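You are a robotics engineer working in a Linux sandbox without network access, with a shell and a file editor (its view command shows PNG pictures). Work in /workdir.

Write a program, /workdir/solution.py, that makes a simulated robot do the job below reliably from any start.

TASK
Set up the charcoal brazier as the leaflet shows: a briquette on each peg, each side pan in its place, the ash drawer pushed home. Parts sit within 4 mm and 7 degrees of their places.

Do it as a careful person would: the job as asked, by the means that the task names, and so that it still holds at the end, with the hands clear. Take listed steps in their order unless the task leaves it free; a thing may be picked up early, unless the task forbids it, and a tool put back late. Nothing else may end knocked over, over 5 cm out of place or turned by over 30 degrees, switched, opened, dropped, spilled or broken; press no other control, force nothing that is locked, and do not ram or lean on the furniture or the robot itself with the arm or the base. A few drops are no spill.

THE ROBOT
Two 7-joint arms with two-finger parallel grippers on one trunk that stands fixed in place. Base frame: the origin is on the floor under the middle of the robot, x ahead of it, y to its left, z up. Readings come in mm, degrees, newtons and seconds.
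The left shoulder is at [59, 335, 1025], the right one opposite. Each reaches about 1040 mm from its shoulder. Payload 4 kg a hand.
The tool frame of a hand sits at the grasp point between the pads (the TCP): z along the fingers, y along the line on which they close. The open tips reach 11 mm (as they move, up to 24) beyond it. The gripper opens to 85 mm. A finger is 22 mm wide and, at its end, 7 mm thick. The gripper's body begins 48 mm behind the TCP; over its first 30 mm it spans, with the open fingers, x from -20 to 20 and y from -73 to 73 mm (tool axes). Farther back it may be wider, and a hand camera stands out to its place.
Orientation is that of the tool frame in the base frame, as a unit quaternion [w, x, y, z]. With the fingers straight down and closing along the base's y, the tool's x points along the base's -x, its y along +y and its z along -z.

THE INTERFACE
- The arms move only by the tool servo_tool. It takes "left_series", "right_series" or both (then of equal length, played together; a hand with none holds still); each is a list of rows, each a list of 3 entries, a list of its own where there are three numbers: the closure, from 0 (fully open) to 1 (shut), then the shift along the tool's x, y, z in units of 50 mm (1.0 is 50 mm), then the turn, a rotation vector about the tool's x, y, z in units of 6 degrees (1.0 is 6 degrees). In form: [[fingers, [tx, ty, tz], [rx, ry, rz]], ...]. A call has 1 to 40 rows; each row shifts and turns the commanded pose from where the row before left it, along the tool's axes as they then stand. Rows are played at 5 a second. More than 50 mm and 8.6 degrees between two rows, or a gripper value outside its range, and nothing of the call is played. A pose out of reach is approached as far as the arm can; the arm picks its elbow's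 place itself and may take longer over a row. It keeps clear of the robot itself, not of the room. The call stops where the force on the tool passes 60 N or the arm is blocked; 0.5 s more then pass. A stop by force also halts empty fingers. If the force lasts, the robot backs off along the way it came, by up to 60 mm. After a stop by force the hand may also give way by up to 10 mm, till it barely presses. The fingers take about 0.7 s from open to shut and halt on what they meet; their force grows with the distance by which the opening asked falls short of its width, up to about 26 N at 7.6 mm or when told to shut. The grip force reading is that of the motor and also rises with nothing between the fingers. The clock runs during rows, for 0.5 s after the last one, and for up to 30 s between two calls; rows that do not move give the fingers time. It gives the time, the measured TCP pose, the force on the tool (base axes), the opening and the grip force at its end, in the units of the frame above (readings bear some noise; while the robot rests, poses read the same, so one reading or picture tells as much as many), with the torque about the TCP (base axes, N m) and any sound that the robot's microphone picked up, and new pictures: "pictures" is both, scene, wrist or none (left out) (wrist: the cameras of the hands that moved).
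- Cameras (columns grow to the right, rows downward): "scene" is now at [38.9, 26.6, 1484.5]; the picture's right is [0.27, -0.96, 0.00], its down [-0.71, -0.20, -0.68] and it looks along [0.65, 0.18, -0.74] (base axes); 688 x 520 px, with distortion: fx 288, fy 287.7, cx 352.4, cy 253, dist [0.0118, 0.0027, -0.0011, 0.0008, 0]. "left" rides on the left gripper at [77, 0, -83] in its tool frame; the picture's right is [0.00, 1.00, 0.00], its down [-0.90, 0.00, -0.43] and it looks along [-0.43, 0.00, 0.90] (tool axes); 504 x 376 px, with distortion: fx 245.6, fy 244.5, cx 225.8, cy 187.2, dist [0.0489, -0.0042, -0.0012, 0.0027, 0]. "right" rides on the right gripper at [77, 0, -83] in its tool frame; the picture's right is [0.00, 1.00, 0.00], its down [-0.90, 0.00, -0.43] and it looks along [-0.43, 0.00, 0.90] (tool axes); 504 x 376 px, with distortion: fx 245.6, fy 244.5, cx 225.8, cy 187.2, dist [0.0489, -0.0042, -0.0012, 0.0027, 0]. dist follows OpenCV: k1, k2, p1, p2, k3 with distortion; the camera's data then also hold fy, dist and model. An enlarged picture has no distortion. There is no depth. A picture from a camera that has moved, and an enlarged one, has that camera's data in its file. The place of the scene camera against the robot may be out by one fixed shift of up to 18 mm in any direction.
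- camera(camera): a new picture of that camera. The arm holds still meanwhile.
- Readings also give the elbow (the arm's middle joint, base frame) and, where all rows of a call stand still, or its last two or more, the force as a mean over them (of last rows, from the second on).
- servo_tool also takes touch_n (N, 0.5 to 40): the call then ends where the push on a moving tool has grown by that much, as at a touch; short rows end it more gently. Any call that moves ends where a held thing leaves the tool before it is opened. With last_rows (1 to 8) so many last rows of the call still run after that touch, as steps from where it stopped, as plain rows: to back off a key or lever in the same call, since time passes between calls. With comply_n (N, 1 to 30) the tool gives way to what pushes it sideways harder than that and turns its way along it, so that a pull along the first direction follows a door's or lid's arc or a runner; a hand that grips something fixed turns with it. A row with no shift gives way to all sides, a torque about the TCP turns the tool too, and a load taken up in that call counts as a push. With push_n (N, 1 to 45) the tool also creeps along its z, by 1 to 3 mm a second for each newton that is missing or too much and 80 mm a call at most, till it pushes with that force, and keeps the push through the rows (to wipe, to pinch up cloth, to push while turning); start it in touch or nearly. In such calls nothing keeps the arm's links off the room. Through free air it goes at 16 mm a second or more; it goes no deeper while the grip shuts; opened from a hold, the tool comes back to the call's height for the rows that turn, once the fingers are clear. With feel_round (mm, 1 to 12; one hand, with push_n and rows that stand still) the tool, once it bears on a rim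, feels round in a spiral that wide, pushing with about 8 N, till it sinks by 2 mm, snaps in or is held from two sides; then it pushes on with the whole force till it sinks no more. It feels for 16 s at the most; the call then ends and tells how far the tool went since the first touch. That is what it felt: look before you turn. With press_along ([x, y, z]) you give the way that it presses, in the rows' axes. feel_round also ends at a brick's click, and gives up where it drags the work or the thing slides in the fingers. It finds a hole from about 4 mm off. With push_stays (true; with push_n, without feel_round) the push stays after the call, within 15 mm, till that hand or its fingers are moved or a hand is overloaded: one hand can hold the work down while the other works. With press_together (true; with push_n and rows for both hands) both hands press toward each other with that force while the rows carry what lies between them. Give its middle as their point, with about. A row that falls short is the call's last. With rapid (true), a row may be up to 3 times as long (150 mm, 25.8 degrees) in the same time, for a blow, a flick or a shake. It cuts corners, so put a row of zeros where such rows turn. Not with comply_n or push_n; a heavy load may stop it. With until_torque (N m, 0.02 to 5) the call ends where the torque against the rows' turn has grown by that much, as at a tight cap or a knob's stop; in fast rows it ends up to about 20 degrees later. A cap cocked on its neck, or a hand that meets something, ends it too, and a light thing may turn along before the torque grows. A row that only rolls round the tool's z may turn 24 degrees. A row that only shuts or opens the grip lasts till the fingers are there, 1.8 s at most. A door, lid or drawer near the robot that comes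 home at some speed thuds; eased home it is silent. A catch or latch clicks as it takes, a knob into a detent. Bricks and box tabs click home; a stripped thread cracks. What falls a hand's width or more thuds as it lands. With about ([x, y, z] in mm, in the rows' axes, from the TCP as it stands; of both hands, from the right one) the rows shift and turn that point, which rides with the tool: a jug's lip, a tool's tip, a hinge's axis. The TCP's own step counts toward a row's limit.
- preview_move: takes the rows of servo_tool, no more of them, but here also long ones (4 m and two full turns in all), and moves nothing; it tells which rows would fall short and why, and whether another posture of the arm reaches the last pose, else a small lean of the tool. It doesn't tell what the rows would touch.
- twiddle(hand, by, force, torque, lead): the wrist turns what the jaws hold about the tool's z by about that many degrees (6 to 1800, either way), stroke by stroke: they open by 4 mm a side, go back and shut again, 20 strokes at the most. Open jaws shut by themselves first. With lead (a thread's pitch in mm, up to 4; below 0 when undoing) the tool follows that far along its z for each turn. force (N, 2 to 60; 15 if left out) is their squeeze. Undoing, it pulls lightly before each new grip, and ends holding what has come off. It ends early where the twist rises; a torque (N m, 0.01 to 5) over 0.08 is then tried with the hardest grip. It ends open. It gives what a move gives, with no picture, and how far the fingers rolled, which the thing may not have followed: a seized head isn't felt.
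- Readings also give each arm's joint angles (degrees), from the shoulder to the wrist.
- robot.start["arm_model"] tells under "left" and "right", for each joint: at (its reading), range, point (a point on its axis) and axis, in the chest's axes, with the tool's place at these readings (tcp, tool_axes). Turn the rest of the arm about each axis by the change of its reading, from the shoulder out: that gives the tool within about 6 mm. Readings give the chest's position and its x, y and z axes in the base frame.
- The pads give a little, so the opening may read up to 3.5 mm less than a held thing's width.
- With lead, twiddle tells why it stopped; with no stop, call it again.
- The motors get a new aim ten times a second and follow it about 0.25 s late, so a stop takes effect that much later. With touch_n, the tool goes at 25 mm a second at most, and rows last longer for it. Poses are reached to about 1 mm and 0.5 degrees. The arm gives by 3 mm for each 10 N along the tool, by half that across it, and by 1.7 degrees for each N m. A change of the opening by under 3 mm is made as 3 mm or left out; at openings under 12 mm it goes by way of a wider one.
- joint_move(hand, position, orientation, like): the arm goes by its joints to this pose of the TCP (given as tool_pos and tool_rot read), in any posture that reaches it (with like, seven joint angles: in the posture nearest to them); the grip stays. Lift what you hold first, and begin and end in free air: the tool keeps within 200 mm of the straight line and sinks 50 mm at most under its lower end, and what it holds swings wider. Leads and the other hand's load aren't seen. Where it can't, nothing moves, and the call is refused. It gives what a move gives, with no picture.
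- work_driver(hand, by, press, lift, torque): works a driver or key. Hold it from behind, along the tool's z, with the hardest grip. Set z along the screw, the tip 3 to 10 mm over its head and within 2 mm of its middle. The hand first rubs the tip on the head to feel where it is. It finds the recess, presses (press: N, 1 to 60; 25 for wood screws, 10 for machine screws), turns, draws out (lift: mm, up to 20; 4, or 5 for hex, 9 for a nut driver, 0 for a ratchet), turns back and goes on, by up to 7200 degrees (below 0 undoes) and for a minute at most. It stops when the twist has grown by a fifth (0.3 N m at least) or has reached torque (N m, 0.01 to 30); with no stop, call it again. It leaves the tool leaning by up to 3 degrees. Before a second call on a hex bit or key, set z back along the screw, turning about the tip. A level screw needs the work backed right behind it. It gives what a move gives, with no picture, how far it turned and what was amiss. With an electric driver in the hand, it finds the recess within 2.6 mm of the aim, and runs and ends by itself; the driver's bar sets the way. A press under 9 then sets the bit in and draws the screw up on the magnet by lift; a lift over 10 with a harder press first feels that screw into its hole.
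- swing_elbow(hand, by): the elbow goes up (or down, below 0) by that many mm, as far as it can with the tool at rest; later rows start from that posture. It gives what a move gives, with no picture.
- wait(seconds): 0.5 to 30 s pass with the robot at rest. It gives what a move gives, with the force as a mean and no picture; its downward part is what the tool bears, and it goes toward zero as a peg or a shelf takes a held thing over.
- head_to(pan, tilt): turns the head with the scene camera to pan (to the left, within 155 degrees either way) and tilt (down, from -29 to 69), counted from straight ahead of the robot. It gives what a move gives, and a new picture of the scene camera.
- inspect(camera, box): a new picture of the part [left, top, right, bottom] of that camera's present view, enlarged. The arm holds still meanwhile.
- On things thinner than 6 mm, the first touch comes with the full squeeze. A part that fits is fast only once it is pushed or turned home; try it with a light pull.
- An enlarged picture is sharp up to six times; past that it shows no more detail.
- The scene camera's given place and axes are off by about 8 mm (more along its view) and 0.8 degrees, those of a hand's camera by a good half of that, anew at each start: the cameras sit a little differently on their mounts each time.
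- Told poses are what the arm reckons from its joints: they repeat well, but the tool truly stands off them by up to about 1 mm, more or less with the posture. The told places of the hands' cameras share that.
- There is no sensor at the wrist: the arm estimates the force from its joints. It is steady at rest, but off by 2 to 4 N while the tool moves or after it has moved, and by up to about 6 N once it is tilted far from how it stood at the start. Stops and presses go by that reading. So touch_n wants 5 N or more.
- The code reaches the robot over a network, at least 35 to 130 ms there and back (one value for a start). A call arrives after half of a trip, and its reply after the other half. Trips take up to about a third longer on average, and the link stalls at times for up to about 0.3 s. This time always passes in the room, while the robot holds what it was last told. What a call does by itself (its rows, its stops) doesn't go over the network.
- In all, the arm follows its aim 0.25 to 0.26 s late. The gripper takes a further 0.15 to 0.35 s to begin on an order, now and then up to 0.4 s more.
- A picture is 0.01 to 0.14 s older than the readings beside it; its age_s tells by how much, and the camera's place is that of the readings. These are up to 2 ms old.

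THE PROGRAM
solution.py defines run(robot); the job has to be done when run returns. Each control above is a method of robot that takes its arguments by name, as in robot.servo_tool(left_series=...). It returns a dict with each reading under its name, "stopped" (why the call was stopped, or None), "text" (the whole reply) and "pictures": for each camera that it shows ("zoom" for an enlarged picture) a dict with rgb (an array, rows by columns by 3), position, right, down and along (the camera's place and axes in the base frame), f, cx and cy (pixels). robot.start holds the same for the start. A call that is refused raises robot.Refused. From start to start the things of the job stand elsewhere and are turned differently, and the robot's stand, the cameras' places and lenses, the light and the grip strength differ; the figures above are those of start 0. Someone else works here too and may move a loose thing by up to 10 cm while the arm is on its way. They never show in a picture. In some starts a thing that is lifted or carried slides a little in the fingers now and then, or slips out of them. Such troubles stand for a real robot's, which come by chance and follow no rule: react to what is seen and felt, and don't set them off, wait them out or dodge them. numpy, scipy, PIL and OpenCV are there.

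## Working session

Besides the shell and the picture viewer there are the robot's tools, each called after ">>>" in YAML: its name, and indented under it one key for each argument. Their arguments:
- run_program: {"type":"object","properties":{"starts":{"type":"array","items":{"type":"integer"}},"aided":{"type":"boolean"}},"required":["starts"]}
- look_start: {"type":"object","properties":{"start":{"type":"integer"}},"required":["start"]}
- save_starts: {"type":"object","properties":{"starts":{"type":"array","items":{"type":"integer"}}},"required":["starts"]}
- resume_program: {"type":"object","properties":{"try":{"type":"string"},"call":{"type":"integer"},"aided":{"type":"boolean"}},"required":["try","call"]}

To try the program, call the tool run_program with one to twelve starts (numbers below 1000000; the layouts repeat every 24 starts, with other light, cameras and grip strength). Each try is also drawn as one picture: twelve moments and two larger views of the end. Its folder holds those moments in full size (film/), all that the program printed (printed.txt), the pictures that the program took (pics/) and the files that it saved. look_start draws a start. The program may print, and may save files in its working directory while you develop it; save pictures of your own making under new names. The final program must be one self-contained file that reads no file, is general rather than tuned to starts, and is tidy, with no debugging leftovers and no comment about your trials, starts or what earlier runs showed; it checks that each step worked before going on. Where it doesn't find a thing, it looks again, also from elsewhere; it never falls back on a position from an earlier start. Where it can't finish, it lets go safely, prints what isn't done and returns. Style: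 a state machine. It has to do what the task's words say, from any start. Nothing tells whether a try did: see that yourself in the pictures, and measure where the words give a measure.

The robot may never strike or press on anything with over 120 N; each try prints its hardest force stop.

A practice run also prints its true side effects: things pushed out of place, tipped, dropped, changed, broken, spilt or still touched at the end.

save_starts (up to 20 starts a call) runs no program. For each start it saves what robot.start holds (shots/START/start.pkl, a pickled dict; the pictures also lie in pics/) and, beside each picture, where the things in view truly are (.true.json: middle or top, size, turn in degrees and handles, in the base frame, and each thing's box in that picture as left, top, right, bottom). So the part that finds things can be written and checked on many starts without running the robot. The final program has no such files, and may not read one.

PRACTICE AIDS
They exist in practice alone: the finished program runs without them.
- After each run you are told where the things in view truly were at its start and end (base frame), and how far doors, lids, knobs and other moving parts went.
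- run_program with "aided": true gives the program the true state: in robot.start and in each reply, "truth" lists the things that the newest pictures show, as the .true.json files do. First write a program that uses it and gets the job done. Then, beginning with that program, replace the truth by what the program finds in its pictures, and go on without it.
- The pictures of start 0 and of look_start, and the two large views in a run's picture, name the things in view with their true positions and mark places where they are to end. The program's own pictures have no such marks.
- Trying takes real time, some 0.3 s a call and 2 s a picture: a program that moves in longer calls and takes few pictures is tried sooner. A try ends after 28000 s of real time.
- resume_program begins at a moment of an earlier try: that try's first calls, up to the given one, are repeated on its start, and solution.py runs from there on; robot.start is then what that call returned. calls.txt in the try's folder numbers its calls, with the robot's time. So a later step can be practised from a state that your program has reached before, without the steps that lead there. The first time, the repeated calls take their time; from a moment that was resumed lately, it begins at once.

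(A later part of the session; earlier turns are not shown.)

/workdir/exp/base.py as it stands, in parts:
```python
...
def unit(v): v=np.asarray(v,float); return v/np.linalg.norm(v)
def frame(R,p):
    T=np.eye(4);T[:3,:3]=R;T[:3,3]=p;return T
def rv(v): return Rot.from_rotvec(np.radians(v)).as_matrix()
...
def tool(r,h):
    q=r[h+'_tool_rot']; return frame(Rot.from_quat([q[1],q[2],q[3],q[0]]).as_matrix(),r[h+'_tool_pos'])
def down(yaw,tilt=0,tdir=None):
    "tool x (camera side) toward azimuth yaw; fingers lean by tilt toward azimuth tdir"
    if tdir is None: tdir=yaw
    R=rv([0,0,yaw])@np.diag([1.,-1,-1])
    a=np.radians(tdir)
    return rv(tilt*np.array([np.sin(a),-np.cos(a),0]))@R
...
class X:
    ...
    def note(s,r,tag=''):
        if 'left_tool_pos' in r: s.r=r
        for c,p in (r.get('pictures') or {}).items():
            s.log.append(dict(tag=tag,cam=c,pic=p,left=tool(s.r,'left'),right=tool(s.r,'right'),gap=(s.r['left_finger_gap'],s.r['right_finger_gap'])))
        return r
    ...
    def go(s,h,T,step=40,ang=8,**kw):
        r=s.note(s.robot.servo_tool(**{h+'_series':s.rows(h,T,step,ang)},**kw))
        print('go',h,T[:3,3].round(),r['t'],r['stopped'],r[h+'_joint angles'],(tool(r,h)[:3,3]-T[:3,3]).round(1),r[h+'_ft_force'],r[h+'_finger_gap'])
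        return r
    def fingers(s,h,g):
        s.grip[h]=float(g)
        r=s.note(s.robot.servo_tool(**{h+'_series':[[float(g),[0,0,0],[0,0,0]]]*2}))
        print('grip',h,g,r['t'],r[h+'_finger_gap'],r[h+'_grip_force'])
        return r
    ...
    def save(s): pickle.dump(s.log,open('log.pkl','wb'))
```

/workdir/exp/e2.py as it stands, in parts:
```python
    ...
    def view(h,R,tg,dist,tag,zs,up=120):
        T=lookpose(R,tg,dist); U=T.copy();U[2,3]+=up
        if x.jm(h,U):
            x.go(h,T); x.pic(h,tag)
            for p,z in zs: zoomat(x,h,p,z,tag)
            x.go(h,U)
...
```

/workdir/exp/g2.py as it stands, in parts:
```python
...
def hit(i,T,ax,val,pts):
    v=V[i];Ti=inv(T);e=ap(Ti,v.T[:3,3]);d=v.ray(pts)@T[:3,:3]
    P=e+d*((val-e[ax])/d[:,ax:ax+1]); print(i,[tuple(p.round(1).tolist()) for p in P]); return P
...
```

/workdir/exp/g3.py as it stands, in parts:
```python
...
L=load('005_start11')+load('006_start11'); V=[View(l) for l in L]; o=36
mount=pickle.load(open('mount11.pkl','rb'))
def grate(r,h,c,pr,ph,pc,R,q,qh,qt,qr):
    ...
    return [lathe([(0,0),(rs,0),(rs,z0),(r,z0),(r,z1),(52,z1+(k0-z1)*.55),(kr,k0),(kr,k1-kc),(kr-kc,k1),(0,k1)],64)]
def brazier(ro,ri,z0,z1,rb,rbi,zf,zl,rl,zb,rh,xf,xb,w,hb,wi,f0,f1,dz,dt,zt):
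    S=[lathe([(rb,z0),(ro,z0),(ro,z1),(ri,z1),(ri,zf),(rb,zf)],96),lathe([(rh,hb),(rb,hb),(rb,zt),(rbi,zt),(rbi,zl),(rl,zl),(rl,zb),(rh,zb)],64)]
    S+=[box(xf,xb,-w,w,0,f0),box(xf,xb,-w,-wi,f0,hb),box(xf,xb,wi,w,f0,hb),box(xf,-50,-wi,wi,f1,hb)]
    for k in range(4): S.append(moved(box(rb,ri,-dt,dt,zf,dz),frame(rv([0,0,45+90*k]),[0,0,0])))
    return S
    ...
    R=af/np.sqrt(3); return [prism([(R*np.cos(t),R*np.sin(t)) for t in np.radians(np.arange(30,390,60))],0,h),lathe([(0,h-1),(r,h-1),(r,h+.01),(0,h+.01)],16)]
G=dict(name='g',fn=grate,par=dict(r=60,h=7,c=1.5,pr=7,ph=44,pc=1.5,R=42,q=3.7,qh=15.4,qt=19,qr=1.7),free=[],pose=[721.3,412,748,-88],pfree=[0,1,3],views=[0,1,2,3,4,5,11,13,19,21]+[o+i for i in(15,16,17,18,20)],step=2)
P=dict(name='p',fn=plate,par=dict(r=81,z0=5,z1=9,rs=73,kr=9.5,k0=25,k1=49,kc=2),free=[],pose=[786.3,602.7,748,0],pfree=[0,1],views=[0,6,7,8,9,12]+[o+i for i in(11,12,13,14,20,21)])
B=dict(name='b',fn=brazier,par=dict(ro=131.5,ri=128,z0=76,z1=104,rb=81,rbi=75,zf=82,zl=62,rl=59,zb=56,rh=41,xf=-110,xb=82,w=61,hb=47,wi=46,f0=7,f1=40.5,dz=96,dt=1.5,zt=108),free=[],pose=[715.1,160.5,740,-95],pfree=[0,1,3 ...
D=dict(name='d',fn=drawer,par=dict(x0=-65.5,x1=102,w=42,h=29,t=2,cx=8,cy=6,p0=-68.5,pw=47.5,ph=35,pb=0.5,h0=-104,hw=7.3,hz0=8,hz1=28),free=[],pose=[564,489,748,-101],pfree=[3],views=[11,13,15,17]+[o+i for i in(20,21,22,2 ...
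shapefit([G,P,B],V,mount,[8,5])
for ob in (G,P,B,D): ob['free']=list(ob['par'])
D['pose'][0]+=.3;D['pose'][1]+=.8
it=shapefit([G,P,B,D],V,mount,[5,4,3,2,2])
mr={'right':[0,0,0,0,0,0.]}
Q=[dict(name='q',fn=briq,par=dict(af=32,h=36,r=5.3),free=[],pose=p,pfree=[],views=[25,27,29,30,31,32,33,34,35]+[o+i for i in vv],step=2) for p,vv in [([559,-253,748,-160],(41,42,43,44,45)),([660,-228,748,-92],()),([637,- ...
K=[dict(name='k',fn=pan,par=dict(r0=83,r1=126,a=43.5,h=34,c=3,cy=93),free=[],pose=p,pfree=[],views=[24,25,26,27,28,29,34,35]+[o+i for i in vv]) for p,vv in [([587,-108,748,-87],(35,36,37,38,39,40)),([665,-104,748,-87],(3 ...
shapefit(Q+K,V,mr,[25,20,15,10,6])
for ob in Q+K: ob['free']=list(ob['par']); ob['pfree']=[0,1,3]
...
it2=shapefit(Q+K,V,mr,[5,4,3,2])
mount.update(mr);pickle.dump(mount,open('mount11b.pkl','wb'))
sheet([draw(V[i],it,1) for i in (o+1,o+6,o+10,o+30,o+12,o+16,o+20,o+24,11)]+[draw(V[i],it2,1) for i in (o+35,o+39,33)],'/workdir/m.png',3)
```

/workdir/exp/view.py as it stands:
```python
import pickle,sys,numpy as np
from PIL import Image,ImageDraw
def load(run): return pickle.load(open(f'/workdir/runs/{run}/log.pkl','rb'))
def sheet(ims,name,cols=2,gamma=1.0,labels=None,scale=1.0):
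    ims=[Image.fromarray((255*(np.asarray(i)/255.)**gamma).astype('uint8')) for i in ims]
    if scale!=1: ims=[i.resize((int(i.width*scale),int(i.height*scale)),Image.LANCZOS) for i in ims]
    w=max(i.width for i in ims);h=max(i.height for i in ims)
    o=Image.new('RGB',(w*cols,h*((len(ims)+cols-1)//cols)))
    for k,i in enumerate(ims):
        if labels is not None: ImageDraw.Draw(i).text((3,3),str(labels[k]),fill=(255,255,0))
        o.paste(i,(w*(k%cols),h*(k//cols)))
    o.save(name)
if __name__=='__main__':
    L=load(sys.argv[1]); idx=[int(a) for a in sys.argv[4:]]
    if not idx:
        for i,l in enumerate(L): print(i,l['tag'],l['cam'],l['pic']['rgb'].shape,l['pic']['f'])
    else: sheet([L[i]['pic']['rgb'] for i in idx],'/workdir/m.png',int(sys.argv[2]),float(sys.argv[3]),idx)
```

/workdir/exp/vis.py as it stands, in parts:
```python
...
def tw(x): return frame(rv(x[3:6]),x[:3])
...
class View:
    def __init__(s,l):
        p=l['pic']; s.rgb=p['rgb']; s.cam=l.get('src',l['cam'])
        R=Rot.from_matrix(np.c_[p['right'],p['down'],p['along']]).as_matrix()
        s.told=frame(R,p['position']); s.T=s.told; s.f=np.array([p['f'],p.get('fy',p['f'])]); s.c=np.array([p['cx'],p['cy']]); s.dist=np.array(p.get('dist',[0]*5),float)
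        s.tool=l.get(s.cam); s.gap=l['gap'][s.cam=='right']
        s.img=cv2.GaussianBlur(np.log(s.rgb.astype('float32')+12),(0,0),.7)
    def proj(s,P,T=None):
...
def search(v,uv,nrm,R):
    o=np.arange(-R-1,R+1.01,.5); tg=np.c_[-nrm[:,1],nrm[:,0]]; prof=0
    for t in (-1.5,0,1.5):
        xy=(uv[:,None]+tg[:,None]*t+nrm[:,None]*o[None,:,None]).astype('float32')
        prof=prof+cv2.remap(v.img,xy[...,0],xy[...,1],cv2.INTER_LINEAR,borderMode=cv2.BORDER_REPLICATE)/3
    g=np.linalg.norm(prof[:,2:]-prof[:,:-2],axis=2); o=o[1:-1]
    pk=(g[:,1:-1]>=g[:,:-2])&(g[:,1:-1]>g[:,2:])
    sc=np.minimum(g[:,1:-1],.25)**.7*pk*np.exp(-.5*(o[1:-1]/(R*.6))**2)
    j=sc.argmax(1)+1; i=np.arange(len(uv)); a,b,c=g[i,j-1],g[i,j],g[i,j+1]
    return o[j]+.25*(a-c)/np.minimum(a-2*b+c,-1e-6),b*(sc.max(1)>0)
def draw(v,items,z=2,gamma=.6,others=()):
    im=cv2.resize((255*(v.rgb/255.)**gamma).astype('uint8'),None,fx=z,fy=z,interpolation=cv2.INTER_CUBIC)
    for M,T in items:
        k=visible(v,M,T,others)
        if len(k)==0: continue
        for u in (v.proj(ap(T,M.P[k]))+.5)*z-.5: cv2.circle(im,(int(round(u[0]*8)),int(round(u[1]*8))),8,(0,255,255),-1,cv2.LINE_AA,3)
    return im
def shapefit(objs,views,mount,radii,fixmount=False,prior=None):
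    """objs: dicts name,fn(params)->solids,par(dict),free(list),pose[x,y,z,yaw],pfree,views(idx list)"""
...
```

View /workdir/m.png

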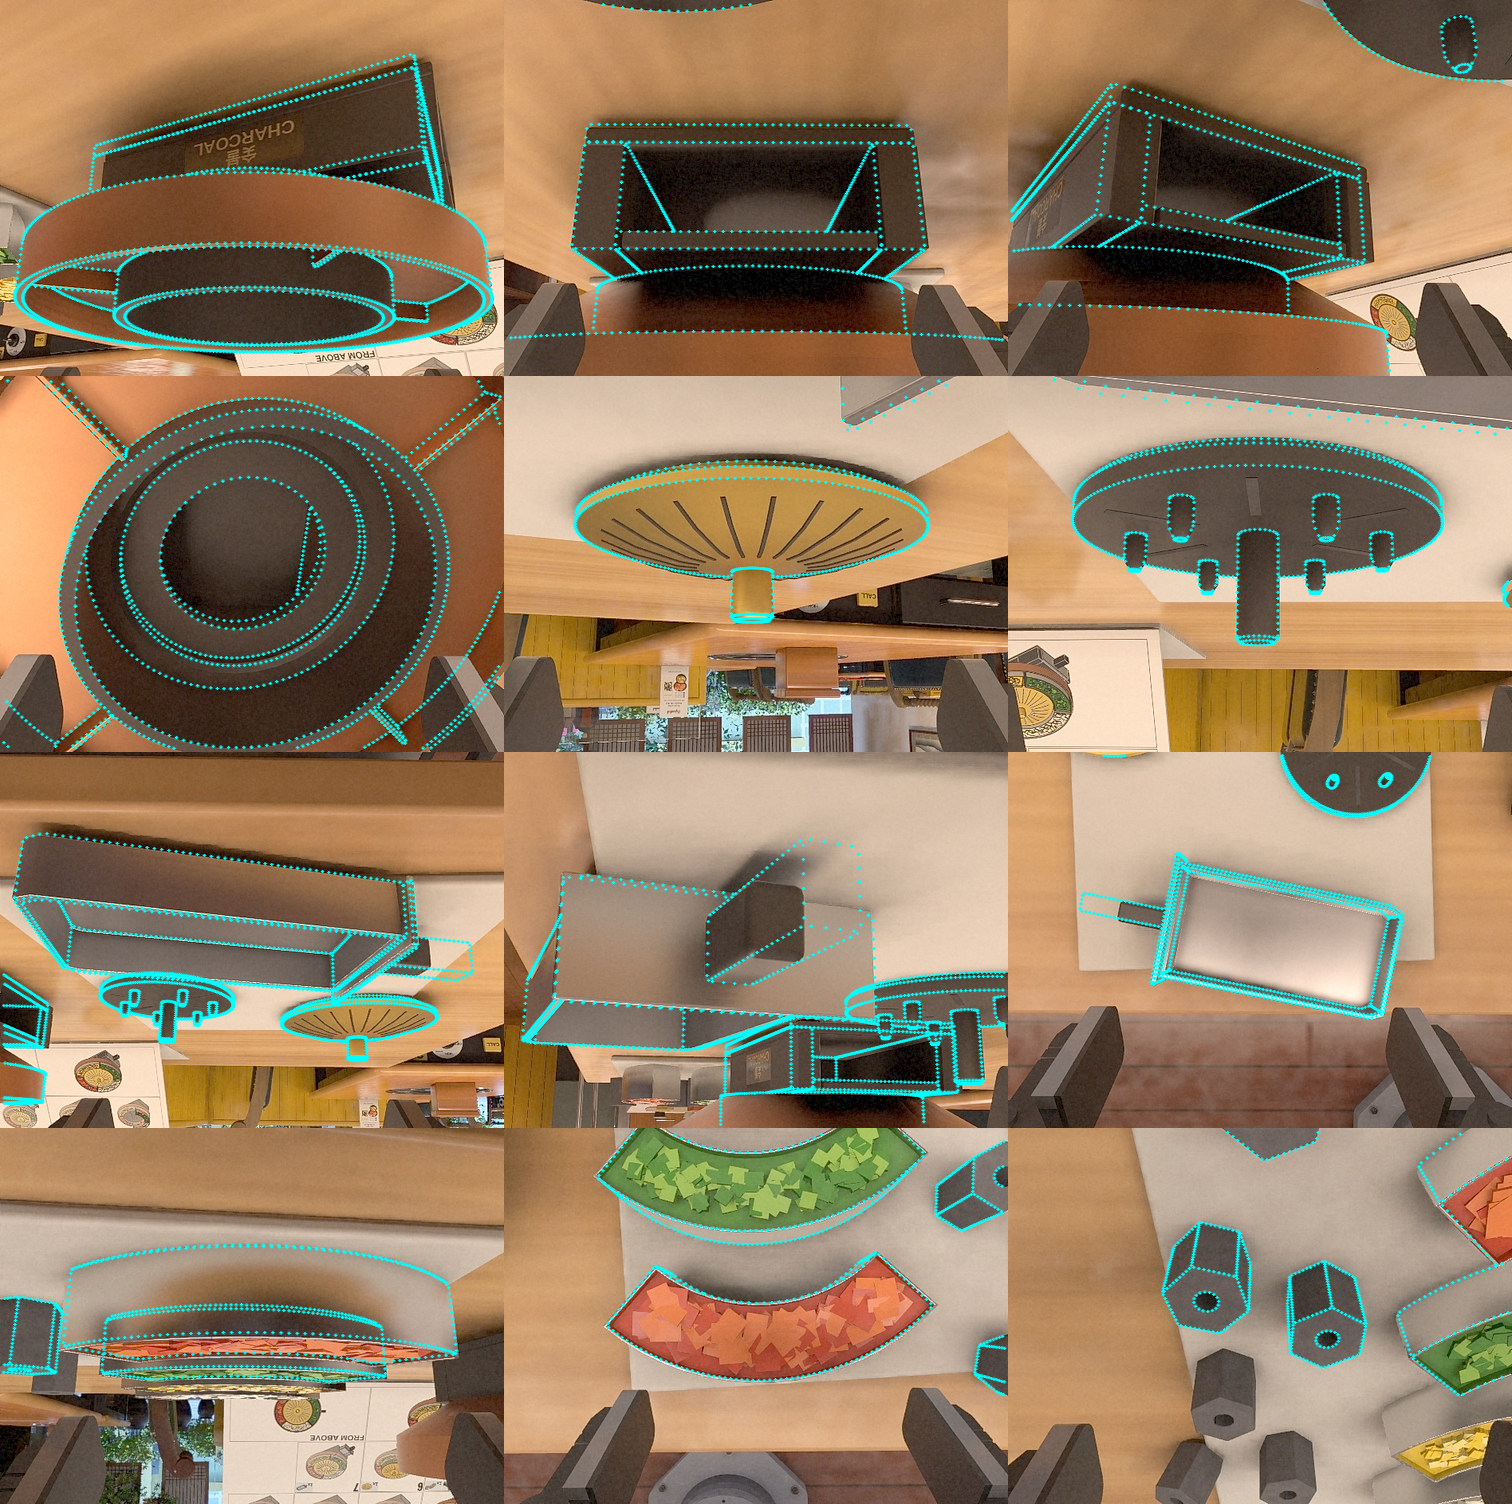

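```bash
cd /workdir/exp; python3 - <<'E'
import re
s=open('vis.py').read()
s=s.replace("s.img=cv2.GaussianBlur(np.log(s.rgb.astype('float32')+12),(0,0),.7)","s.img=cv2.GaussianBlur(s.rgb.astype('float32'),(0,0),.7)")
s=s.replace("""    g=np.linalg.norm(prof[:,2:]-prof[:,:-2],axis=2); o=o[1:-1]
""","""    g=np.linalg.norm(prof[:,2:]-prof[:,:-2],axis=2)/(prof.mean((1,2))[:,None]+12); o=o[1:-1]
""")
open('vis.py','w').write(s)
s=open('g3.py').read()
s=s.replace("mount11.pkl","mount11b.pkl").replace("mount=pickle.load(open('mount11b.pkl','rb'))","mount=pickle.load(open('mount11b.pkl','rb')); mr={'right':mount.pop('right')}").replace("mr={'right':[0,0,0,0,0,0.]}\n","")
s=s.replace("r=60,h=7,c=1.5,pr=7,ph=44,pc=1.5,R=42,q=3.7,qh=15.4,qt=19","r=60,h=8,c=2,pr=7,ph=44,pc=1.2,R=41,q=3.7,qh=16,qt=20")
s=s.replace("z0=5,z1=9,rs=73,kr=9.5,k0=25","z0=6,z1=10,rs=73,kr=10,k0=26.6")
s=s.replace("z0=76,z1=104,rb=81,rbi=75,zf=82,zl=62,rl=59,zb=56,rh=41,xf=-110,xb=82,w=61,hb=47,wi=46,f0=7,f1=40.5,dz=96","z0=78,z1=106,rb=82,rbi=76,zf=84,zl=64,rl=60.5,rl2=64,zl2=61,zb=56.5,rh=42,xf=-117,xb=80,w=59,hb=48,wi=44,f0=7,f1=42,dz=98")
s=s.replace("zf,zl,rl,zb","zf,zl,rl,rl2,zl2,zb").replace("(rl,zl),(rl,zb)","(rl2,zl),(rl,zl2),(rl,zb)")
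s=s.replace("shapefit([G,P,B],V,mount,[8,5])","for ob in (G,P,B,D): ob['pose'][0]-=.6").replace("shapefit(Q+K,V,mr,[25,20,15,10,6])","")
s=s.replace("D['pose'][0]+=.3","D['free'].remove('h0');D['pose'][0]+=.3").replace("x1=102,w=42,h=29","x1=104,w=42.5,h=28").replace("r0=83,r1=126,a=43.5","r0=84.4,r1=125,a=43")
s=s.replace("[5,4,3,2,2]","[7,5,4,3,2,2]").replace("sheet([draw(V[i],it,1) for i in (o+1,o+6,o+10,o+30,o+12,o+16,o+20,o+24,11)]+[draw(V[i],it2,1) for i in (o+35,o+39,33)],'/workdir/m.png',3)","sheet([draw(V[i],it[2:3],1,.45) for i in (o+1,o+6,o+10,o+30,o+7)]+[draw(V[o+24],it[3:],1)],'/workdir/m.png',3)")
open('g3.py','w').write(s)
E
python3 g3.py | grep -v "^R"
```

```text
g [720.71 412.12 748.   -87.9 ] {'r': 59.83, 'h': 8.07, 'c': 1.15, 'pr': 6.72, 'ph': 44.09, 'pc': 1.24, 'R': 40.94, 'q': 3.58, 'qh': 15.65, 'qt': 20.1, 'qr': 1.71}
p [785.71 602.62 748.     0.  ] {'r': 80.88, 'z0': 5.94, 'z1': 10.13, 'rs': 71.17, 'kr': 9.72, 'k0': 26.49, 'k1': 49.24, 'kc': 1.81}
b [714.58 160.5  740.   -94.73] {'ro': 131.35, 'ri': 127.75, 'z0': 78.01, 'z1': 105.69, 'rb': 81.93, 'rbi': 75.91, 'zf': 83.63, 'zl': 64.03, 'rl': 60.98, 'rl2': 64.79, 'zl2': 60.18, 'zb': 55.7, 'rh': 41.91, 'xf': -117.43, 'xb': 74.83, 'w': 59.71, 'hb': 49.57, 'wi': 44.72, 'f0': 4.66, 'f1': 44.21, 'dz': 96.58, 'dt': 0.97, 'zt': 107.72}
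d [ 563.7   489.8   748.   -101.24] {'x0': -64.1, 'x1': 103.67, 'w': 41.54, 'h': 27.89, 't': 2.2, 'cx': 7.31, 'cy': 4.29, 'p0': -67.61, 'pw': 47.61, 'ph': 34.81, 'pb': 0.34, 'h0': -104.0, 'hw': 6.75, 'hz0': 8.55, 'hz1': 27.35}
{'left': [0.437, -0.458, -7.595, -0.44, 0.623, -0.393]}
q [ 558.52 -252.92  748.   -159.52] {'af': 31.68, 'h': 35.71, 'r': 5.36}
q [ 659.45 -228.67  748.    -92.19] {'af': 31.75, 'h': 35.18, 'r': 5.26}
q [ 637.29 -280.84  748.    -76.12] {'af': 31.77, 'h': 35.1, 'r': 5.34}
k [ 589.53 -107.66  748.    -86.71] {'r0': 86.48, 'r1': 126.47, 'a': 42.24, 'h': 34.45, 'c': 2.08, 'cy': 93.0}
k [ 664.71 -104.38  748.    -86.98] {'r0': 84.75, 'r1': 123.91, 'a': 43.07, 'h': 34.92, 'c': 3.03, 'cy': 93.0}
{'right': [-5.475, -1.923, 10.512, 0.073, -0.278, 0.487]}
```

View /workdir/m.png

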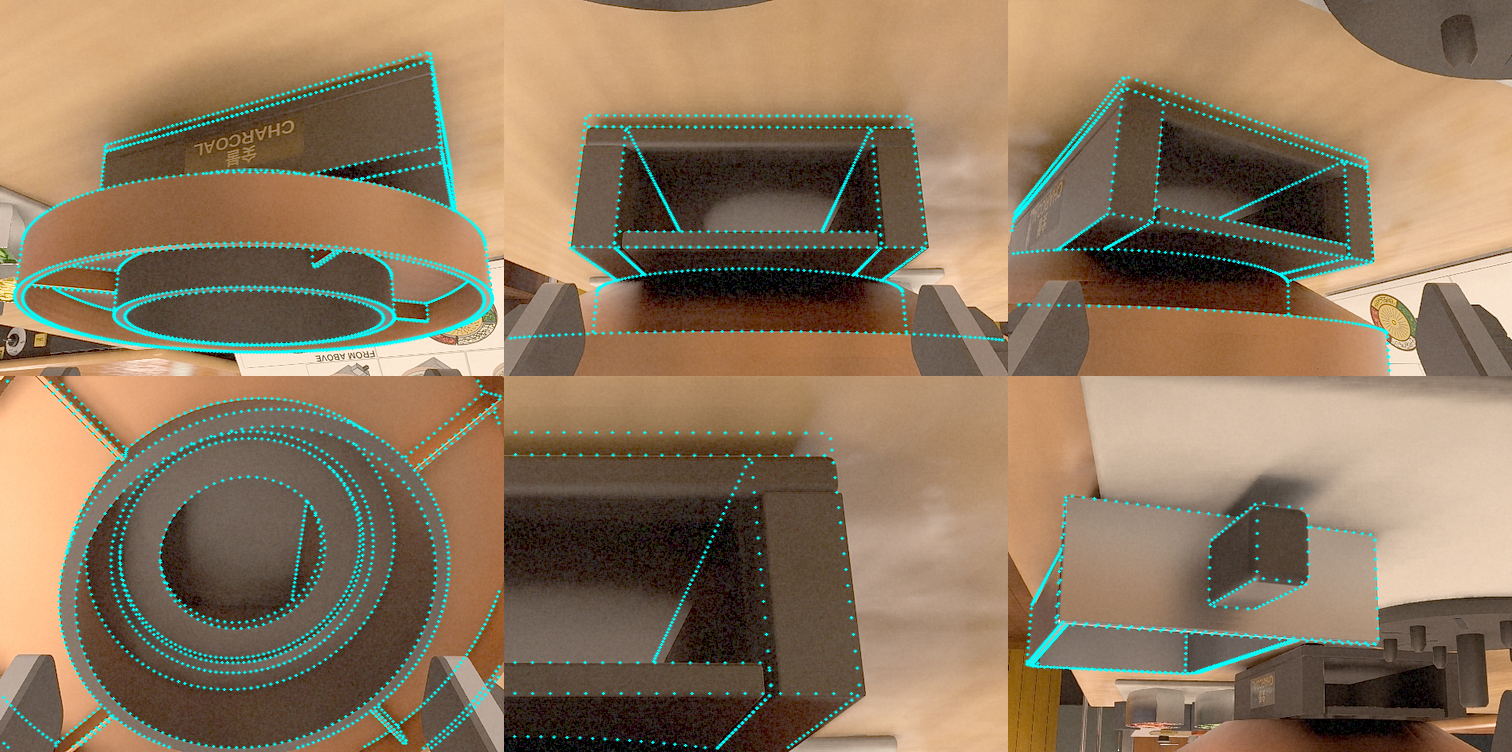

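```bash
cd /workdir/exp; cat > g4.py <<'E'
exec(open('g2.py').read().split("B=frame")[0].replace('mount11.pkl','mount11b.pkl'))
B=frame(rv([0,0,-94.75]),[714.6,160.5,740])
for xf in (-117,-118,-119):
  hit(7,B,0,xf,[(330,81),(338,117),(361,321),(260,117),(275,315),(200,287),(200,321)])
  hit(8,B,0,xf,[(145,71),(137,107),(111,310),(216,110),(200,305),(300,278),(300,310)])
  hit(10,B,0,xf,[(115,90),(102,225),(365,262),(360,183),(153,122)])
hit(7,B,2,10,[(190,265),(190,245),(162,285),(193,223)])
hit(6,B,2,10,[(325,228),(338,200)])
hit(10,B,2,10,[(246,205)])
print('pan');K=frame(rv([0,0,-87]),[587,-108,748])
for z in (33,34,35): hit(39,K,2,z,[(152,139),(101,198),(373,124),(431,177),(265,175),(270,253)])
hit(40,K,2,34,[(315,108),(157,291),(317,117),(168,290)])
hit(36,K,0,-85,[(398,263),(379,100),(363,67)])
Q=frame(rv([0,0,-159.6]),[558.5,-252.9,748]);hit(45,Q,2,36,[(262,210),(343,210),(303,168),(303,251),(325,70),(280,349)])
sheet([V[i].rgb for i in (7,8,10,30)],'/workdir/m.png',2,.35,scale=1.3)
E
python3 g4.py
```

```text
7 [(-117.0, 60.1, 4.8), (-117.0, 60.8, 12.1), (-117.0, 60.6, 50.1), (-117.0, 46.6, 12.2), (-117.0, 46.1, 49.1), (-117.0, 33.7, 44.2), (-117.0, 33.4, 50.1)]
8 [(-117.0, -58.6, 4.9), (-117.0, -59.3, 12.2), (-117.0, -59.3, 49.9), (-117.0, -44.9, 12.8), (-117.0, -44.4, 49.0), (-117.0, -27.9, 44.3), (-117.0, -27.5, 49.9)]
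10 [(-117.0, -59.4, 5.4), (-117.0, -58.7, 53.3), (-117.0, 60.1, 49.6), (-117.0, 60.4, 11.9), (-117.0, -44.8, 13.1)]
7 [(-118.0, 59.7, 5.3), (-118.0, 60.4, 12.6), (-118.0, 60.2, 50.4), (-118.0, 46.3, 12.6), (-118.0, 45.9, 49.3), (-118.0, 33.5, 44.5), (-118.0, 33.2, 50.4)]
8 [(-118.0, -58.3, 5.5), (-118.0, -58.9, 12.7), (-118.0, -58.9, 50.2), (-118.0, -44.7, 13.3), (-118.0, -44.1, 49.3), (-118.0, -27.7, 44.6), (-118.0, -27.4, 50.1)]
10 [(-118.0, -59.7, 6.1), (-118.0, -59.0, 53.6), (-118.0, 59.0, 49.9), (-118.0, 59.2, 12.5), (-118.0, -45.2, 13.6)]
7 [(-119.0, 59.4, 5.9), (-119.0, 60.1, 13.1), (-119.0, 59.9, 50.6), (-119.0, 46.1, 13.1), (-119.0, 45.6, 49.6), (-119.0, 33.3, 44.8), (-119.0, 33.0, 50.6)]
8 [(-119.0, -57.9, 6.0), (-119.0, -58.5, 13.2), (-119.0, -58.5, 50.4), (-119.0, -44.4, 13.8), (-119.0, -43.8, 49.6), (-119.0, -27.5, 44.9), (-119.0, -27.2, 50.4)]
10 [(-119.0, -60.0, 6.7), (-119.0, -59.4, 53.9), (-119.0, 57.8, 50.3), (-119.0, 58.1, 13.1), (-119.0, -45.6, 14.2)]
7 [(-19.2, 50.7, 10.0), (-36.7, 47.7, 10.0), (0.9, 45.9, 10.0), (-53.7, 45.6, 10.0)]
6 [(-4.3, 45.5, 10.0), (-52.7, 44.8, 10.0)]
10 [(-53.5, 39.2, 10.0)]
pan
39 [(-57.4, 31.7, 33.0), (-86.3, 2.5, 33.0), (58.2, 32.0, 33.0), (86.6, 2.5, 33.0), (0.5, 9.1, 33.0), (0.5, -31.8, 33.0)]
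39 [(-57.1, 31.5, 34.0), (-85.8, 2.5, 34.0), (57.9, 31.8, 34.0), (86.0, 2.5, 34.0), (0.5, 9.0, 34.0), (0.5, -31.6, 34.0)]
39 [(-56.8, 31.3, 35.0), (-85.3, 2.5, 35.0), (57.5, 31.6, 35.0), (85.5, 2.5, 35.0), (0.4, 9.0, 35.0), (0.5, -31.4, 35.0)]
40 [(-57.3, 32.0, 34.0), (-86.6, 2.4, 34.0), (-57.1, 30.4, 34.0), (-84.7, 2.4, 34.0)]
36 [(-85.0, 1.4, 36.0), (-85.0, 1.1, 8.7), (-85.0, 4.6, 1.8)]
45 [(-1.7, -4.8, 36.0), (1.9, 4.9, 36.0), (-4.9, 2.0, 36.0), (5.0, -1.8, 36.0), (-15.6, 9.1, 36.0), (15.7, -9.0, 36.0)]
```

View /workdir/m.png

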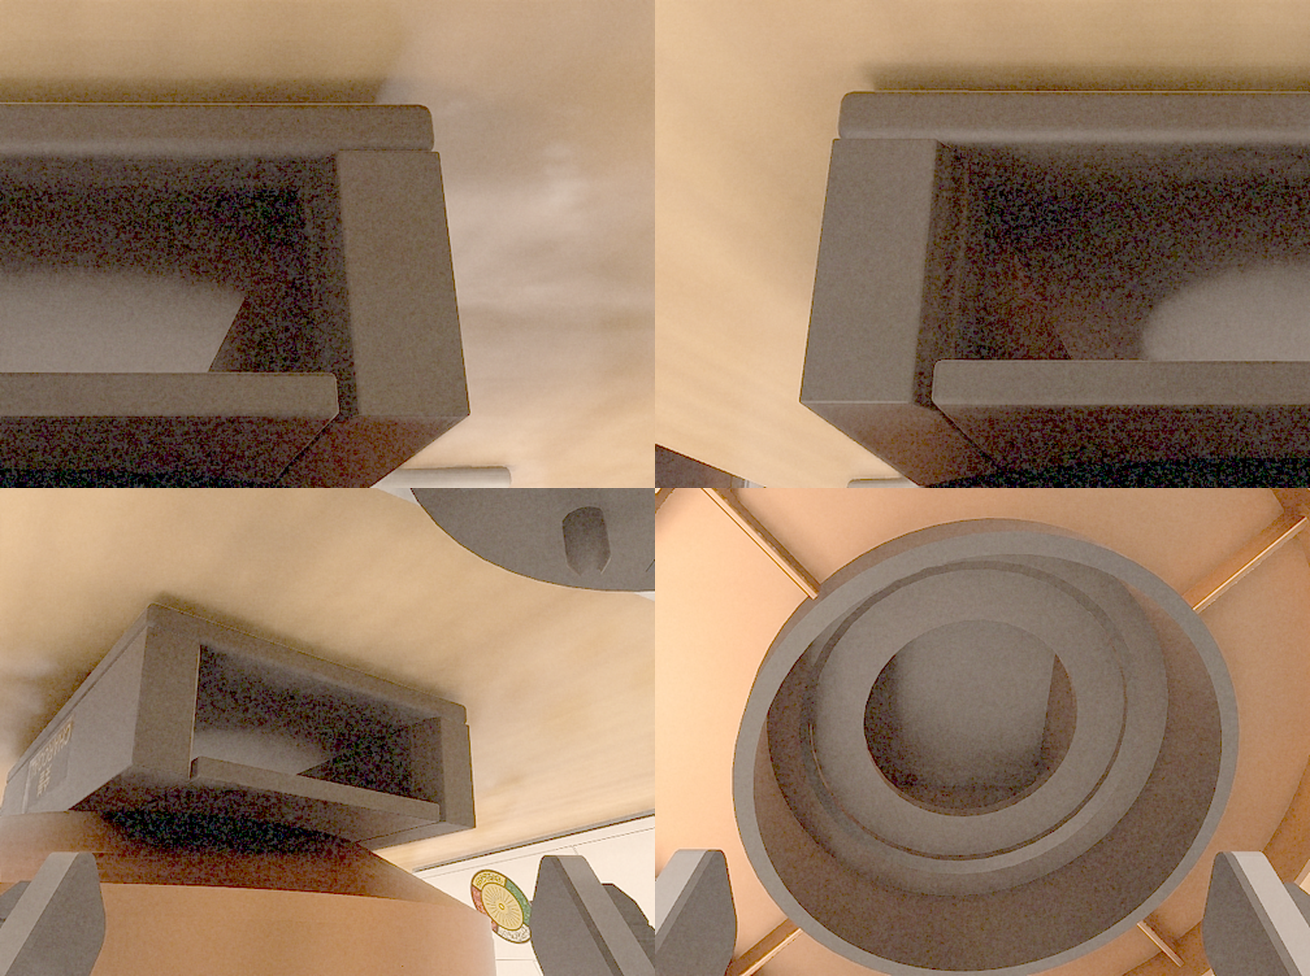

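```bash
cd /workdir
ls -l --time-style=full-iso runs/006_start11/ | head; ls -l --time-style=full-iso exp/e2.py
cat > exp/kin.py <<'E'
def Rz(a):
    c,s=np.cos(a),np.sin(a);o=np.zeros_like(c);return np.stack([c,-s,o,s,c,o,o,o,o+1],-1).reshape(np.shape(a)+(3,3))
def Ry(a):
    c,s=np.cos(a),np.sin(a);o=np.zeros_like(c);return np.stack([c,o,s,o,o+1,o,-s,o,c],-1).reshape(np.shape(a)+(3,3))
class Kin:
    def __init__(s,start,h):
        m=start['arm_model'][h]; T=np.eye(4); ax=[];pt=[]
        for q,p,a in zip(m['at'],m['point'],m['axis']):
            ax.append(T[:3,:3]@a);pt.append(T[:3,:3]@p+T[:3,3]);R=rv(-q*unit(a));T=T@frame(R,p-R@p)
        tcp=T[:3,:3]@m['tcp']+T[:3,3]; s.R0=np.round(T[:3,:3]@np.array(m['tool_axes']).T)
        s.sign=np.round(np.sum(ax,1)); s.l=(pt[3][2]-pt[1][2],pt[5][2]-pt[3][2],tcp[2]-pt[5][2])
        s.S=np.array([pt[0][0],pt[0][1],pt[1][2]])+start['chest position']; s.ax=np.round(ax,2);s.pt=np.round(pt,1)
    def ik(s,T,sw=0,flip=False):
        W=T[:3,3]-T[:3,2]*s.l[2]-s.S; d=np.linalg.norm(W); a,b=s.l[:2]; d=min(d,a+b-.1)
        u=unit(W); up=unit([0,0,1]-u*u[2]); up=rv(u*sw)@up; x=(a*a-b*b+d*d)/2/d; E=u*x+up*np.sqrt(a*a-x*x)
        a1=np.arctan2(E[1],E[0]);a2=np.arccos(E[2]/a);R=Rz(a1)@Ry(a2);f=R.T@(u*d-E)/b;a3=np.arctan2(f[1],f[0]);a4=np.arccos(f[2])
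        M=(R@Rz(a3)@Ry(a4)).T@T[:3,:3]@s.R0.T; g=-1 if flip else 1
        return s.sign*np.degrees([a1,a2,a3,a4,np.arctan2(g*M[1,2],g*M[0,2]),g*np.arccos(M[2,2]),np.arctan2(g*M[2,1],-g*M[2,0])])
    def like(s,T):
        c=[s.ik(T,sw,f) for sw in (0,-20,20) for f in (0,1)]
        return min(c,key=lambda q:abs(q[2])+abs(q[4])*.5+3*max(0,abs(q[6])-150))
E
cd exp; python3 -c "
from base import *
exec(open('kin.py').read())
d=pickle.load(open('../shots/0/start.pkl','rb'))
for h in ('left','right'):
    k=Kin(d,h);print(k.sign,k.l,k.S,k.R0,k.pt);T=tool(d,h)
    for sw in (-30,-15,15,30): print(k.ik(T,sw).round())
    print(d[h+'_joint angles'])
"
```

```text
total 33256
-rw-r--r-- 1 agent agent     2231 1970-01-01 00:00:00.000000000 +0000 calls.txt
drwxr-xr-x 2 agent agent     4096 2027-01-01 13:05:51.843081450 +0000 film
-rw-r--r-- 1 agent agent  1570965 1970-01-01 00:00:00.000000000 +0000 film.png
-rw-r--r-- 1 agent agent 32449386 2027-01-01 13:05:44.975081199 +0000 log.pkl
drwxr-xr-x 2 agent agent     4096 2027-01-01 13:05:44.947001328 +0000 pics
-rw-r--r-- 1 agent agent     5799 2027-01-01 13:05:43.927383589 +0000 printed.txt
-rw-r--r-- 1 agent agent     5828 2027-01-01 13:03:30.357777551 +0000 solution.py
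-rw-r--r-- 1 agent agent 2862 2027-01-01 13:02:55.277441962 +0000 exp/e2.py
[-1.  1.  1.  1.  1.  1.  1.] (np.float64(420.78520532904724), np.float64(314.4190400705754), np.float64(309.500025584205)) [  60.1  330.  1024.9] [[-1.  0.  0.]
 [-0. -1.  0.]
 [ 0.  0.  1.]] [[  60.   330.  -128.4]
 [  60.   335.3    0. ]
 [  60.   341.7  210.3]
 [  59.9  335.3  420.8]
 [  60.   329.   629.3]
 [  60.   328.8  735.2]
 [  60.   328.6  902.6]]
[-19.  23. -68.  78.  21.  93. 134.]
[ -5.  16. -42.  78.  11.  90. 145.]
[ 55.  16.  42.  78. -11.  90. 166.]
[ 69.  23.  68.  78. -21.  93. 176.]
[-6.5, 17.9, -44.7, 76.6, 12.5, 90.5, 143.4]
[ 1.  1. -1.  1. -1.  1. -1.] (np.float64(420.7292484048046), np.float64(314.38833636847494), np.float64(309.5000384464888)) [  60.1 -330.  1024.9] [[-1. -0. -0.]
 [ 0. -1. -0.]
 [-0. -0.  1.]] [[  60.  -330.  -128.4]
 [  60.  -335.4    0. ]
 [  60.  -341.7  210.4]
 [  60.  -335.4  420.7]
 [  60.  -329.   629.2]
 [  60.  -328.8  735.1]
 [  60.1 -328.7  902.5]]
[  77.   21.   82.   91.  -20.   87. -174.]
[ 67.  12.  60.  91. -10.  83. 174.]
[-31.  12. -60.  91.  10.  83. 150.]
[-41.  21. -82.  91.  20.  87. 138.]
[-36.3, 19.8, -74.4, 89.2, 19.1, 85.5, 141.3]
```

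```bash
cd /workdir; cat > exp/e3.py <<'E'
def tip(g): return np.sqrt(57.5**2-(37-(85.4-g)/2)**2)-33
def P(x,y,z,yaw): return frame(rv([0,0,yaw]),[x,y,z])
def up(T,d): T=T.copy();T[2,3]+=d;return T
def G(pt,yaw,tilt,gap,past):
    R=down(yaw,tilt); return frame(R,np.array(pt)-R[:,2]*(tip(gap)-past))
def run(robot):
    x=X(robot); K={h:Kin(robot.start,h) for h in('left','right')}
    def jm(h,T): return x.jm(h,T,K[h].like(T))
    def truth(h,name,tag=''):
        r=x.note(robot.camera(camera=h),tag)
        print('  TRUTH',tag,[(t['centre'],t['yaw'],t['tilt'],t['foot_top_z']) for t in r['truth'] if name in t['name']][:3])
    def weigh(h):
        r=x.note(robot.wait(seconds=.5)); print('  F',r[h+'_ft_force'],r[h+'_ft_torque'],r[h+'_finger_gap'],r[h+'_grip_force'])
    def pick(h,T,gap,name):
        jm(h,up(T,130)); x.fingers(h,1-(gap+20)/85); x.go(h,up(T,30)); x.go(h,T,10); x.go(h,up(T,.01)); weigh(h); x.fingers(h,1); x.go(h,up(T,30),15); weigh(h); truth(h,name,'lifted')
    def drop(h,T,gap,name,op=8):
        x.go(h,up(T,25)); x.go(h,up(T,25)); truth(h,name,'hover'); x.go(h,up(T,-3),5,touch_n=6); truth(h,name,'down'); x.fingers(h,1-(gap+op)/85); x.go(h,up(T,60),15); truth(h,name,'placed')
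    h='left';B=P(714.6,160.5,740,-94.75)
    jm('right',frame(down(0),[450,-450,1100]))
    g=G([0,0,34],88,12,14,10); A=P(720.7,412.1,748,-87.9)
    pick(h,A@g,14,'grate'); x.go(h,up(A@g,140)); T=B@P(0,0,56,0)@g; x.go(h,up(T,70)); drop(h,T,14,'grate')
    # briquette, left hand with a lean, via the table
    A=P(558.5,-252.9,748,-159.6); g=G([0,0,27],150,0,32,9)
    pick('right',A@g,32,'briq'); S=P(540,60,740,-159.6); x.go('right',up(A@g,80));x.go('right',up(S@g,90)); drop('right',S@g,32,'briq')
    jm('right',frame(down(0),[450,-450,1100]))
    x.go(h,up(T,120)); g=G([0,0,27],150,0,32,9); pick(h,S@g,32,'briq'); x.go(h,up(S@g,140))
    T=B@P(41,0,64,0)@G([0,0,27],90,0,32,9); x.go(h,up(T,60)); drop(h,T,32,'briq',7)
    x.go(h,up(T,100))
    # pan off centre, then central with a leaning release on the far side
    A=P(587,-108,748,-87)@P(0,93.4,0,0)
    g=P(0,0,0,30)@G([0,-104.8,28],0,0,41,6); pick(h,A@g,41,'kimchi'); x.go(h,up(A@g,60)); weigh(h); truth(h,'kimchi','off centre'); drop(h,A@g,41,'kimchi')
    g=G([0,-104.8,28],0,0,41,6); pick(h,A@g,41,'kimchi'); x.go(h,up(A@g,140))
    T=B@P(0,0,84,180)@g; c=T[:3,3].copy(); T[:3,:3]=rv([0,-16,0])@T[:3,:3]; T[2,3]+=13; T[0,3]-=6
    x.go(h,up(T,35)@P(0,0,0,0)); drop(h,T,41,'kimchi',6)
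    x.go(h,frame(T[:3,:3],[700,160,1000]))
    # drawer by its handle
    A=P(563.7,489.8,748,-101.2); g=G([-88,0,18],180,-25,14,11)
    pick(h,A@g,14,'drawer'); x.go(h,up(A@g,80)); weigh(h); truth(h,'drawer','high')
    T=B@P(-116-104-15,0,14,0)@g; x.go(h,up(T,70)); x.go(h,T,15); x.go(h,T); truth(h,'drawer','mouth'); weigh(h)
    T=B@P(-116+64+3,0,13,0)@g; r=x.go(h,T,10,touch_n=15); print(r['text'][-300:]); truth(h,'drawer','in'); truth(h,'brazier'); weigh(h)
    x.fingers(h,.6); x.go(h,T@P(0,0,-80,0)); truth(h,'drawer','end')
    x.save()
E
cat exp/base.py exp/kin.py exp/e3.py > solution.py
```

```text
(no output)
```

>>> run_program:
  starts: [11]
  aided: true

```text
start 11: the program ran to its end; ended at 174 s after 131 calls; force stops 0; side effects: none; picture: runs/007_start11/film.png
truly, at the start (base frame, mm): charcoal brazier middle [715.0, 160.0, 794.0], turned -95.0 degrees; ash drawer middle [564.0, 489.0, 765.0], turned -101.0 degrees; fire grate middle [721.0, 411.0, 770.0], turned -88.0 degrees; charcoal briquette middle [559.0, -253.0, 766.0], turned -160.0 degrees; charcoal briquette middle [637.0, -280.0, 766.0], turned -76.0 degrees; charcoal briquette middle [660.0, -228.0, 766.0], turned -92.0 degrees; charcoal briquette middle [716.0, -278.0, 766.0], turned 93.0 degrees; charcoal briquette middle [791.0, -243.0, 766.0], turned 135.0 degrees; charcoal briquette middle [805.0, -308.0, 763.0], turned 18.0 degrees; corn side pan middle [743.0, -100.0, 766.0], turned -87.0 degrees; kimchi side pan middle [587.0, -108.0, 766.0], turned -87.0 degrees; garlic side pan middle [821.0, -96.0, 766.0], turned -87.0 degrees; chilli side pan middle [665.0, -104.0, 766.0], turned -87.0 degrees; domed grill plate middle [786.0, 602.0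, 772.0], turned -176.0 degrees
truly, at the end (base frame, mm): charcoal brazier middle [715.0, 160.0, 794.0], turned -95.0 degrees; ash drawer middle [716.0, 385.0, 766.0], turned -95.0 degrees; fire grate middle [716.0, 159.0, 818.0], turned -95.0 degrees; charcoal briquette middle [712.0, 119.0, 822.0], turned -155.0 degrees; charcoal briquette middle [637.0, -280.0, 766.0], turned -76.0 degrees; charcoal briquette middle [660.0, -228.0, 766.0], turned -92.0 degrees; charcoal briquette middle [716.0, -278.0, 766.0], turned 93.0 degrees; charcoal briquette middle [791.0, -243.0, 766.0], turned 135.0 degrees; charcoal briquette middle [805.0, -308.0, 763.0], turned 18.0 degrees; corn side pan middle [743.0, -100.0, 766.0], turned -87.0 degrees; kimchi side pan middle [818.0, 152.0, 864.0], turned 85.0 degrees; garlic side pan middle [821.0, -96.0, 766.0], turned -87.0 degrees; chilli side pan middle [665.0, -104.0, 766.0], turned -87.0 degrees; domed grill plate middle [786.0, 602.0, 772.0], turned -176.0 degrees; grate board middle [706.0, 494.0, 744.0], turned -88.0 degrees; charcoal brazier leaflet middle [1102.0, 141.0, 873.0], turned -84.0 degrees
47.4 None [-34.7, 58.0, 0.6, 42.7, -17.6, 97.3, -43.4] [ 0.6  0.3 -0.3]
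grip left 0.6 148.9 34.4 0.0
go left [582. 582. 808.] 150.3 None [-34.5, 63.7, 0.7, 49.2, -17.5, 86.0, -39.3] [ 0.  -0.1 -0.4] [-0.8, -0.5, -1.2] 34.4
go left [582. 582. 778.] 151.6 None [-34.6, 65.8, 0.8, 50.3, -17.8, 83.0, -38.8] [ 0.1 -0.3  0.2] [-1.4, 1.1, -1.1] 34.4
go left [582. 582. 778.] 152.4 None [-34.6, 65.8, 0.8, 50.3, -17.8, 82.9, -38.8] [ 0.2 -0.4  0.7] [-1.2, 1.2, -1.2] 34.4
  F [-1.1, 1.2, -1.0] [-0.25, -0.16, 0.28] 34.4 0.2
grip left 1 155.2 16.0 22.7
go left [582. 582. 808.] 156.4 None [-34.6, 63.5, 0.8, 49.7, -17.9, 85.6, -39.5] [ 0.3 -0.9 -0.1] [-2.0, -0.6, -3.4] 16.0
  F [-1.8, -0.4, -3.7] [-0.02, -0.29, 0.1] 16.0 22.9
  TRUTH lifted [([565.0, 488.0, 795.0], -101.0, 0, [777.0, 813.0])]
go left [582. 582. 858.] 158.8 None [-34.7, 60.3, 0.9, 47.1, -17.8, 91.2, -41.0] [-0.9  0.9  0.4] [-0.7, -0.7, -2.0] 16.0
  F [-1.1, -0.8, -1.6] [0.07, -0.07, 0.12] 16.0 22.8
  TRUTH high [([564.0, 489.0, 845.0], -101.0, 0, [827.0, 863.0])]
go left [742. 488. 854.] 161.9 None [-25.1, 80.9, 0.4, 1.2, -23.0, 109.9, -64.4] [-36.6  19.5   0.1] [-1.8, -0.6, -1.1] 16.0
go left [742. 488. 784.] 164.0 None [-24.2, 82.3, 10.1, 1.6, -32.5, 107.4, -64.3] [-26.7  13.   46.8] [-2.2, -0.7, -0.8] 16.0
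go left [742. 488. 784.] 166.1 None [-23.6, 83.6, 15.0, 1.5, -37.6, 105.8, -64.9] [-19.8   7.3  30.5] [-2.3, -0.6, -1.9] 16.0
  TRUTH mouth [([714.0, 401.0, 801.0], -95.0, 1, [782.0, 820.0])]
  F [-2.5, -0.5, -1.9] [0.04, -0.33, 0.25] 16.0 23.2
go left [726. 303. 783.] 169.7 stopped in row 4 (left hand): the force on the tool changed by as much as was asked; the commanded pose now lies on the row's line, as far along as the tool got [-20.1, 76.6, 16.3, 18.8, -37.5, 96.9, -59.9] [ -4.2 173.3  28.6] [-1.5, -0.6, -2.3] 16.0
, -110.0]
chest position: [-0.0, -0.0, 1024.9]
chest axes: [[1.0, 0.0, 0.0], [0.0, 1.0, 0.0], [0.0, 0.0, 1.0]]
head pan, tilt: [11.4, 46.8]
stopped in row 4 (left hand): the force on the tool changed by as much as was asked; the commanded pose now lies on the row's line, as far along as the tool got
  TRUTH in [([714.0, 382.0, 799.0], -95.0, 1, [780.0, 817.0])]
  TRUTH  [([715.0, 160.0, 794.0], -95.0, 0, [740.0, 848.0])]
  F [-1.1, -1.5, -2.6] [0.27, -0.15, 0.18] 16.0 22.5
grip left 0.6 172.6 34.4 0.0
go left [729. 336. 856.] 174.1 None [-7.4, 65.8, 15.0, 35.6, -36.9, 89.1, -66.6] [-1.  -0.1  0.6] [-2.2, -0.6, -1.2] 34.4
  TRUTH end [([716.0, 385.0, 766.0], -95.0, 0, [748.0, 783.0])]
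```

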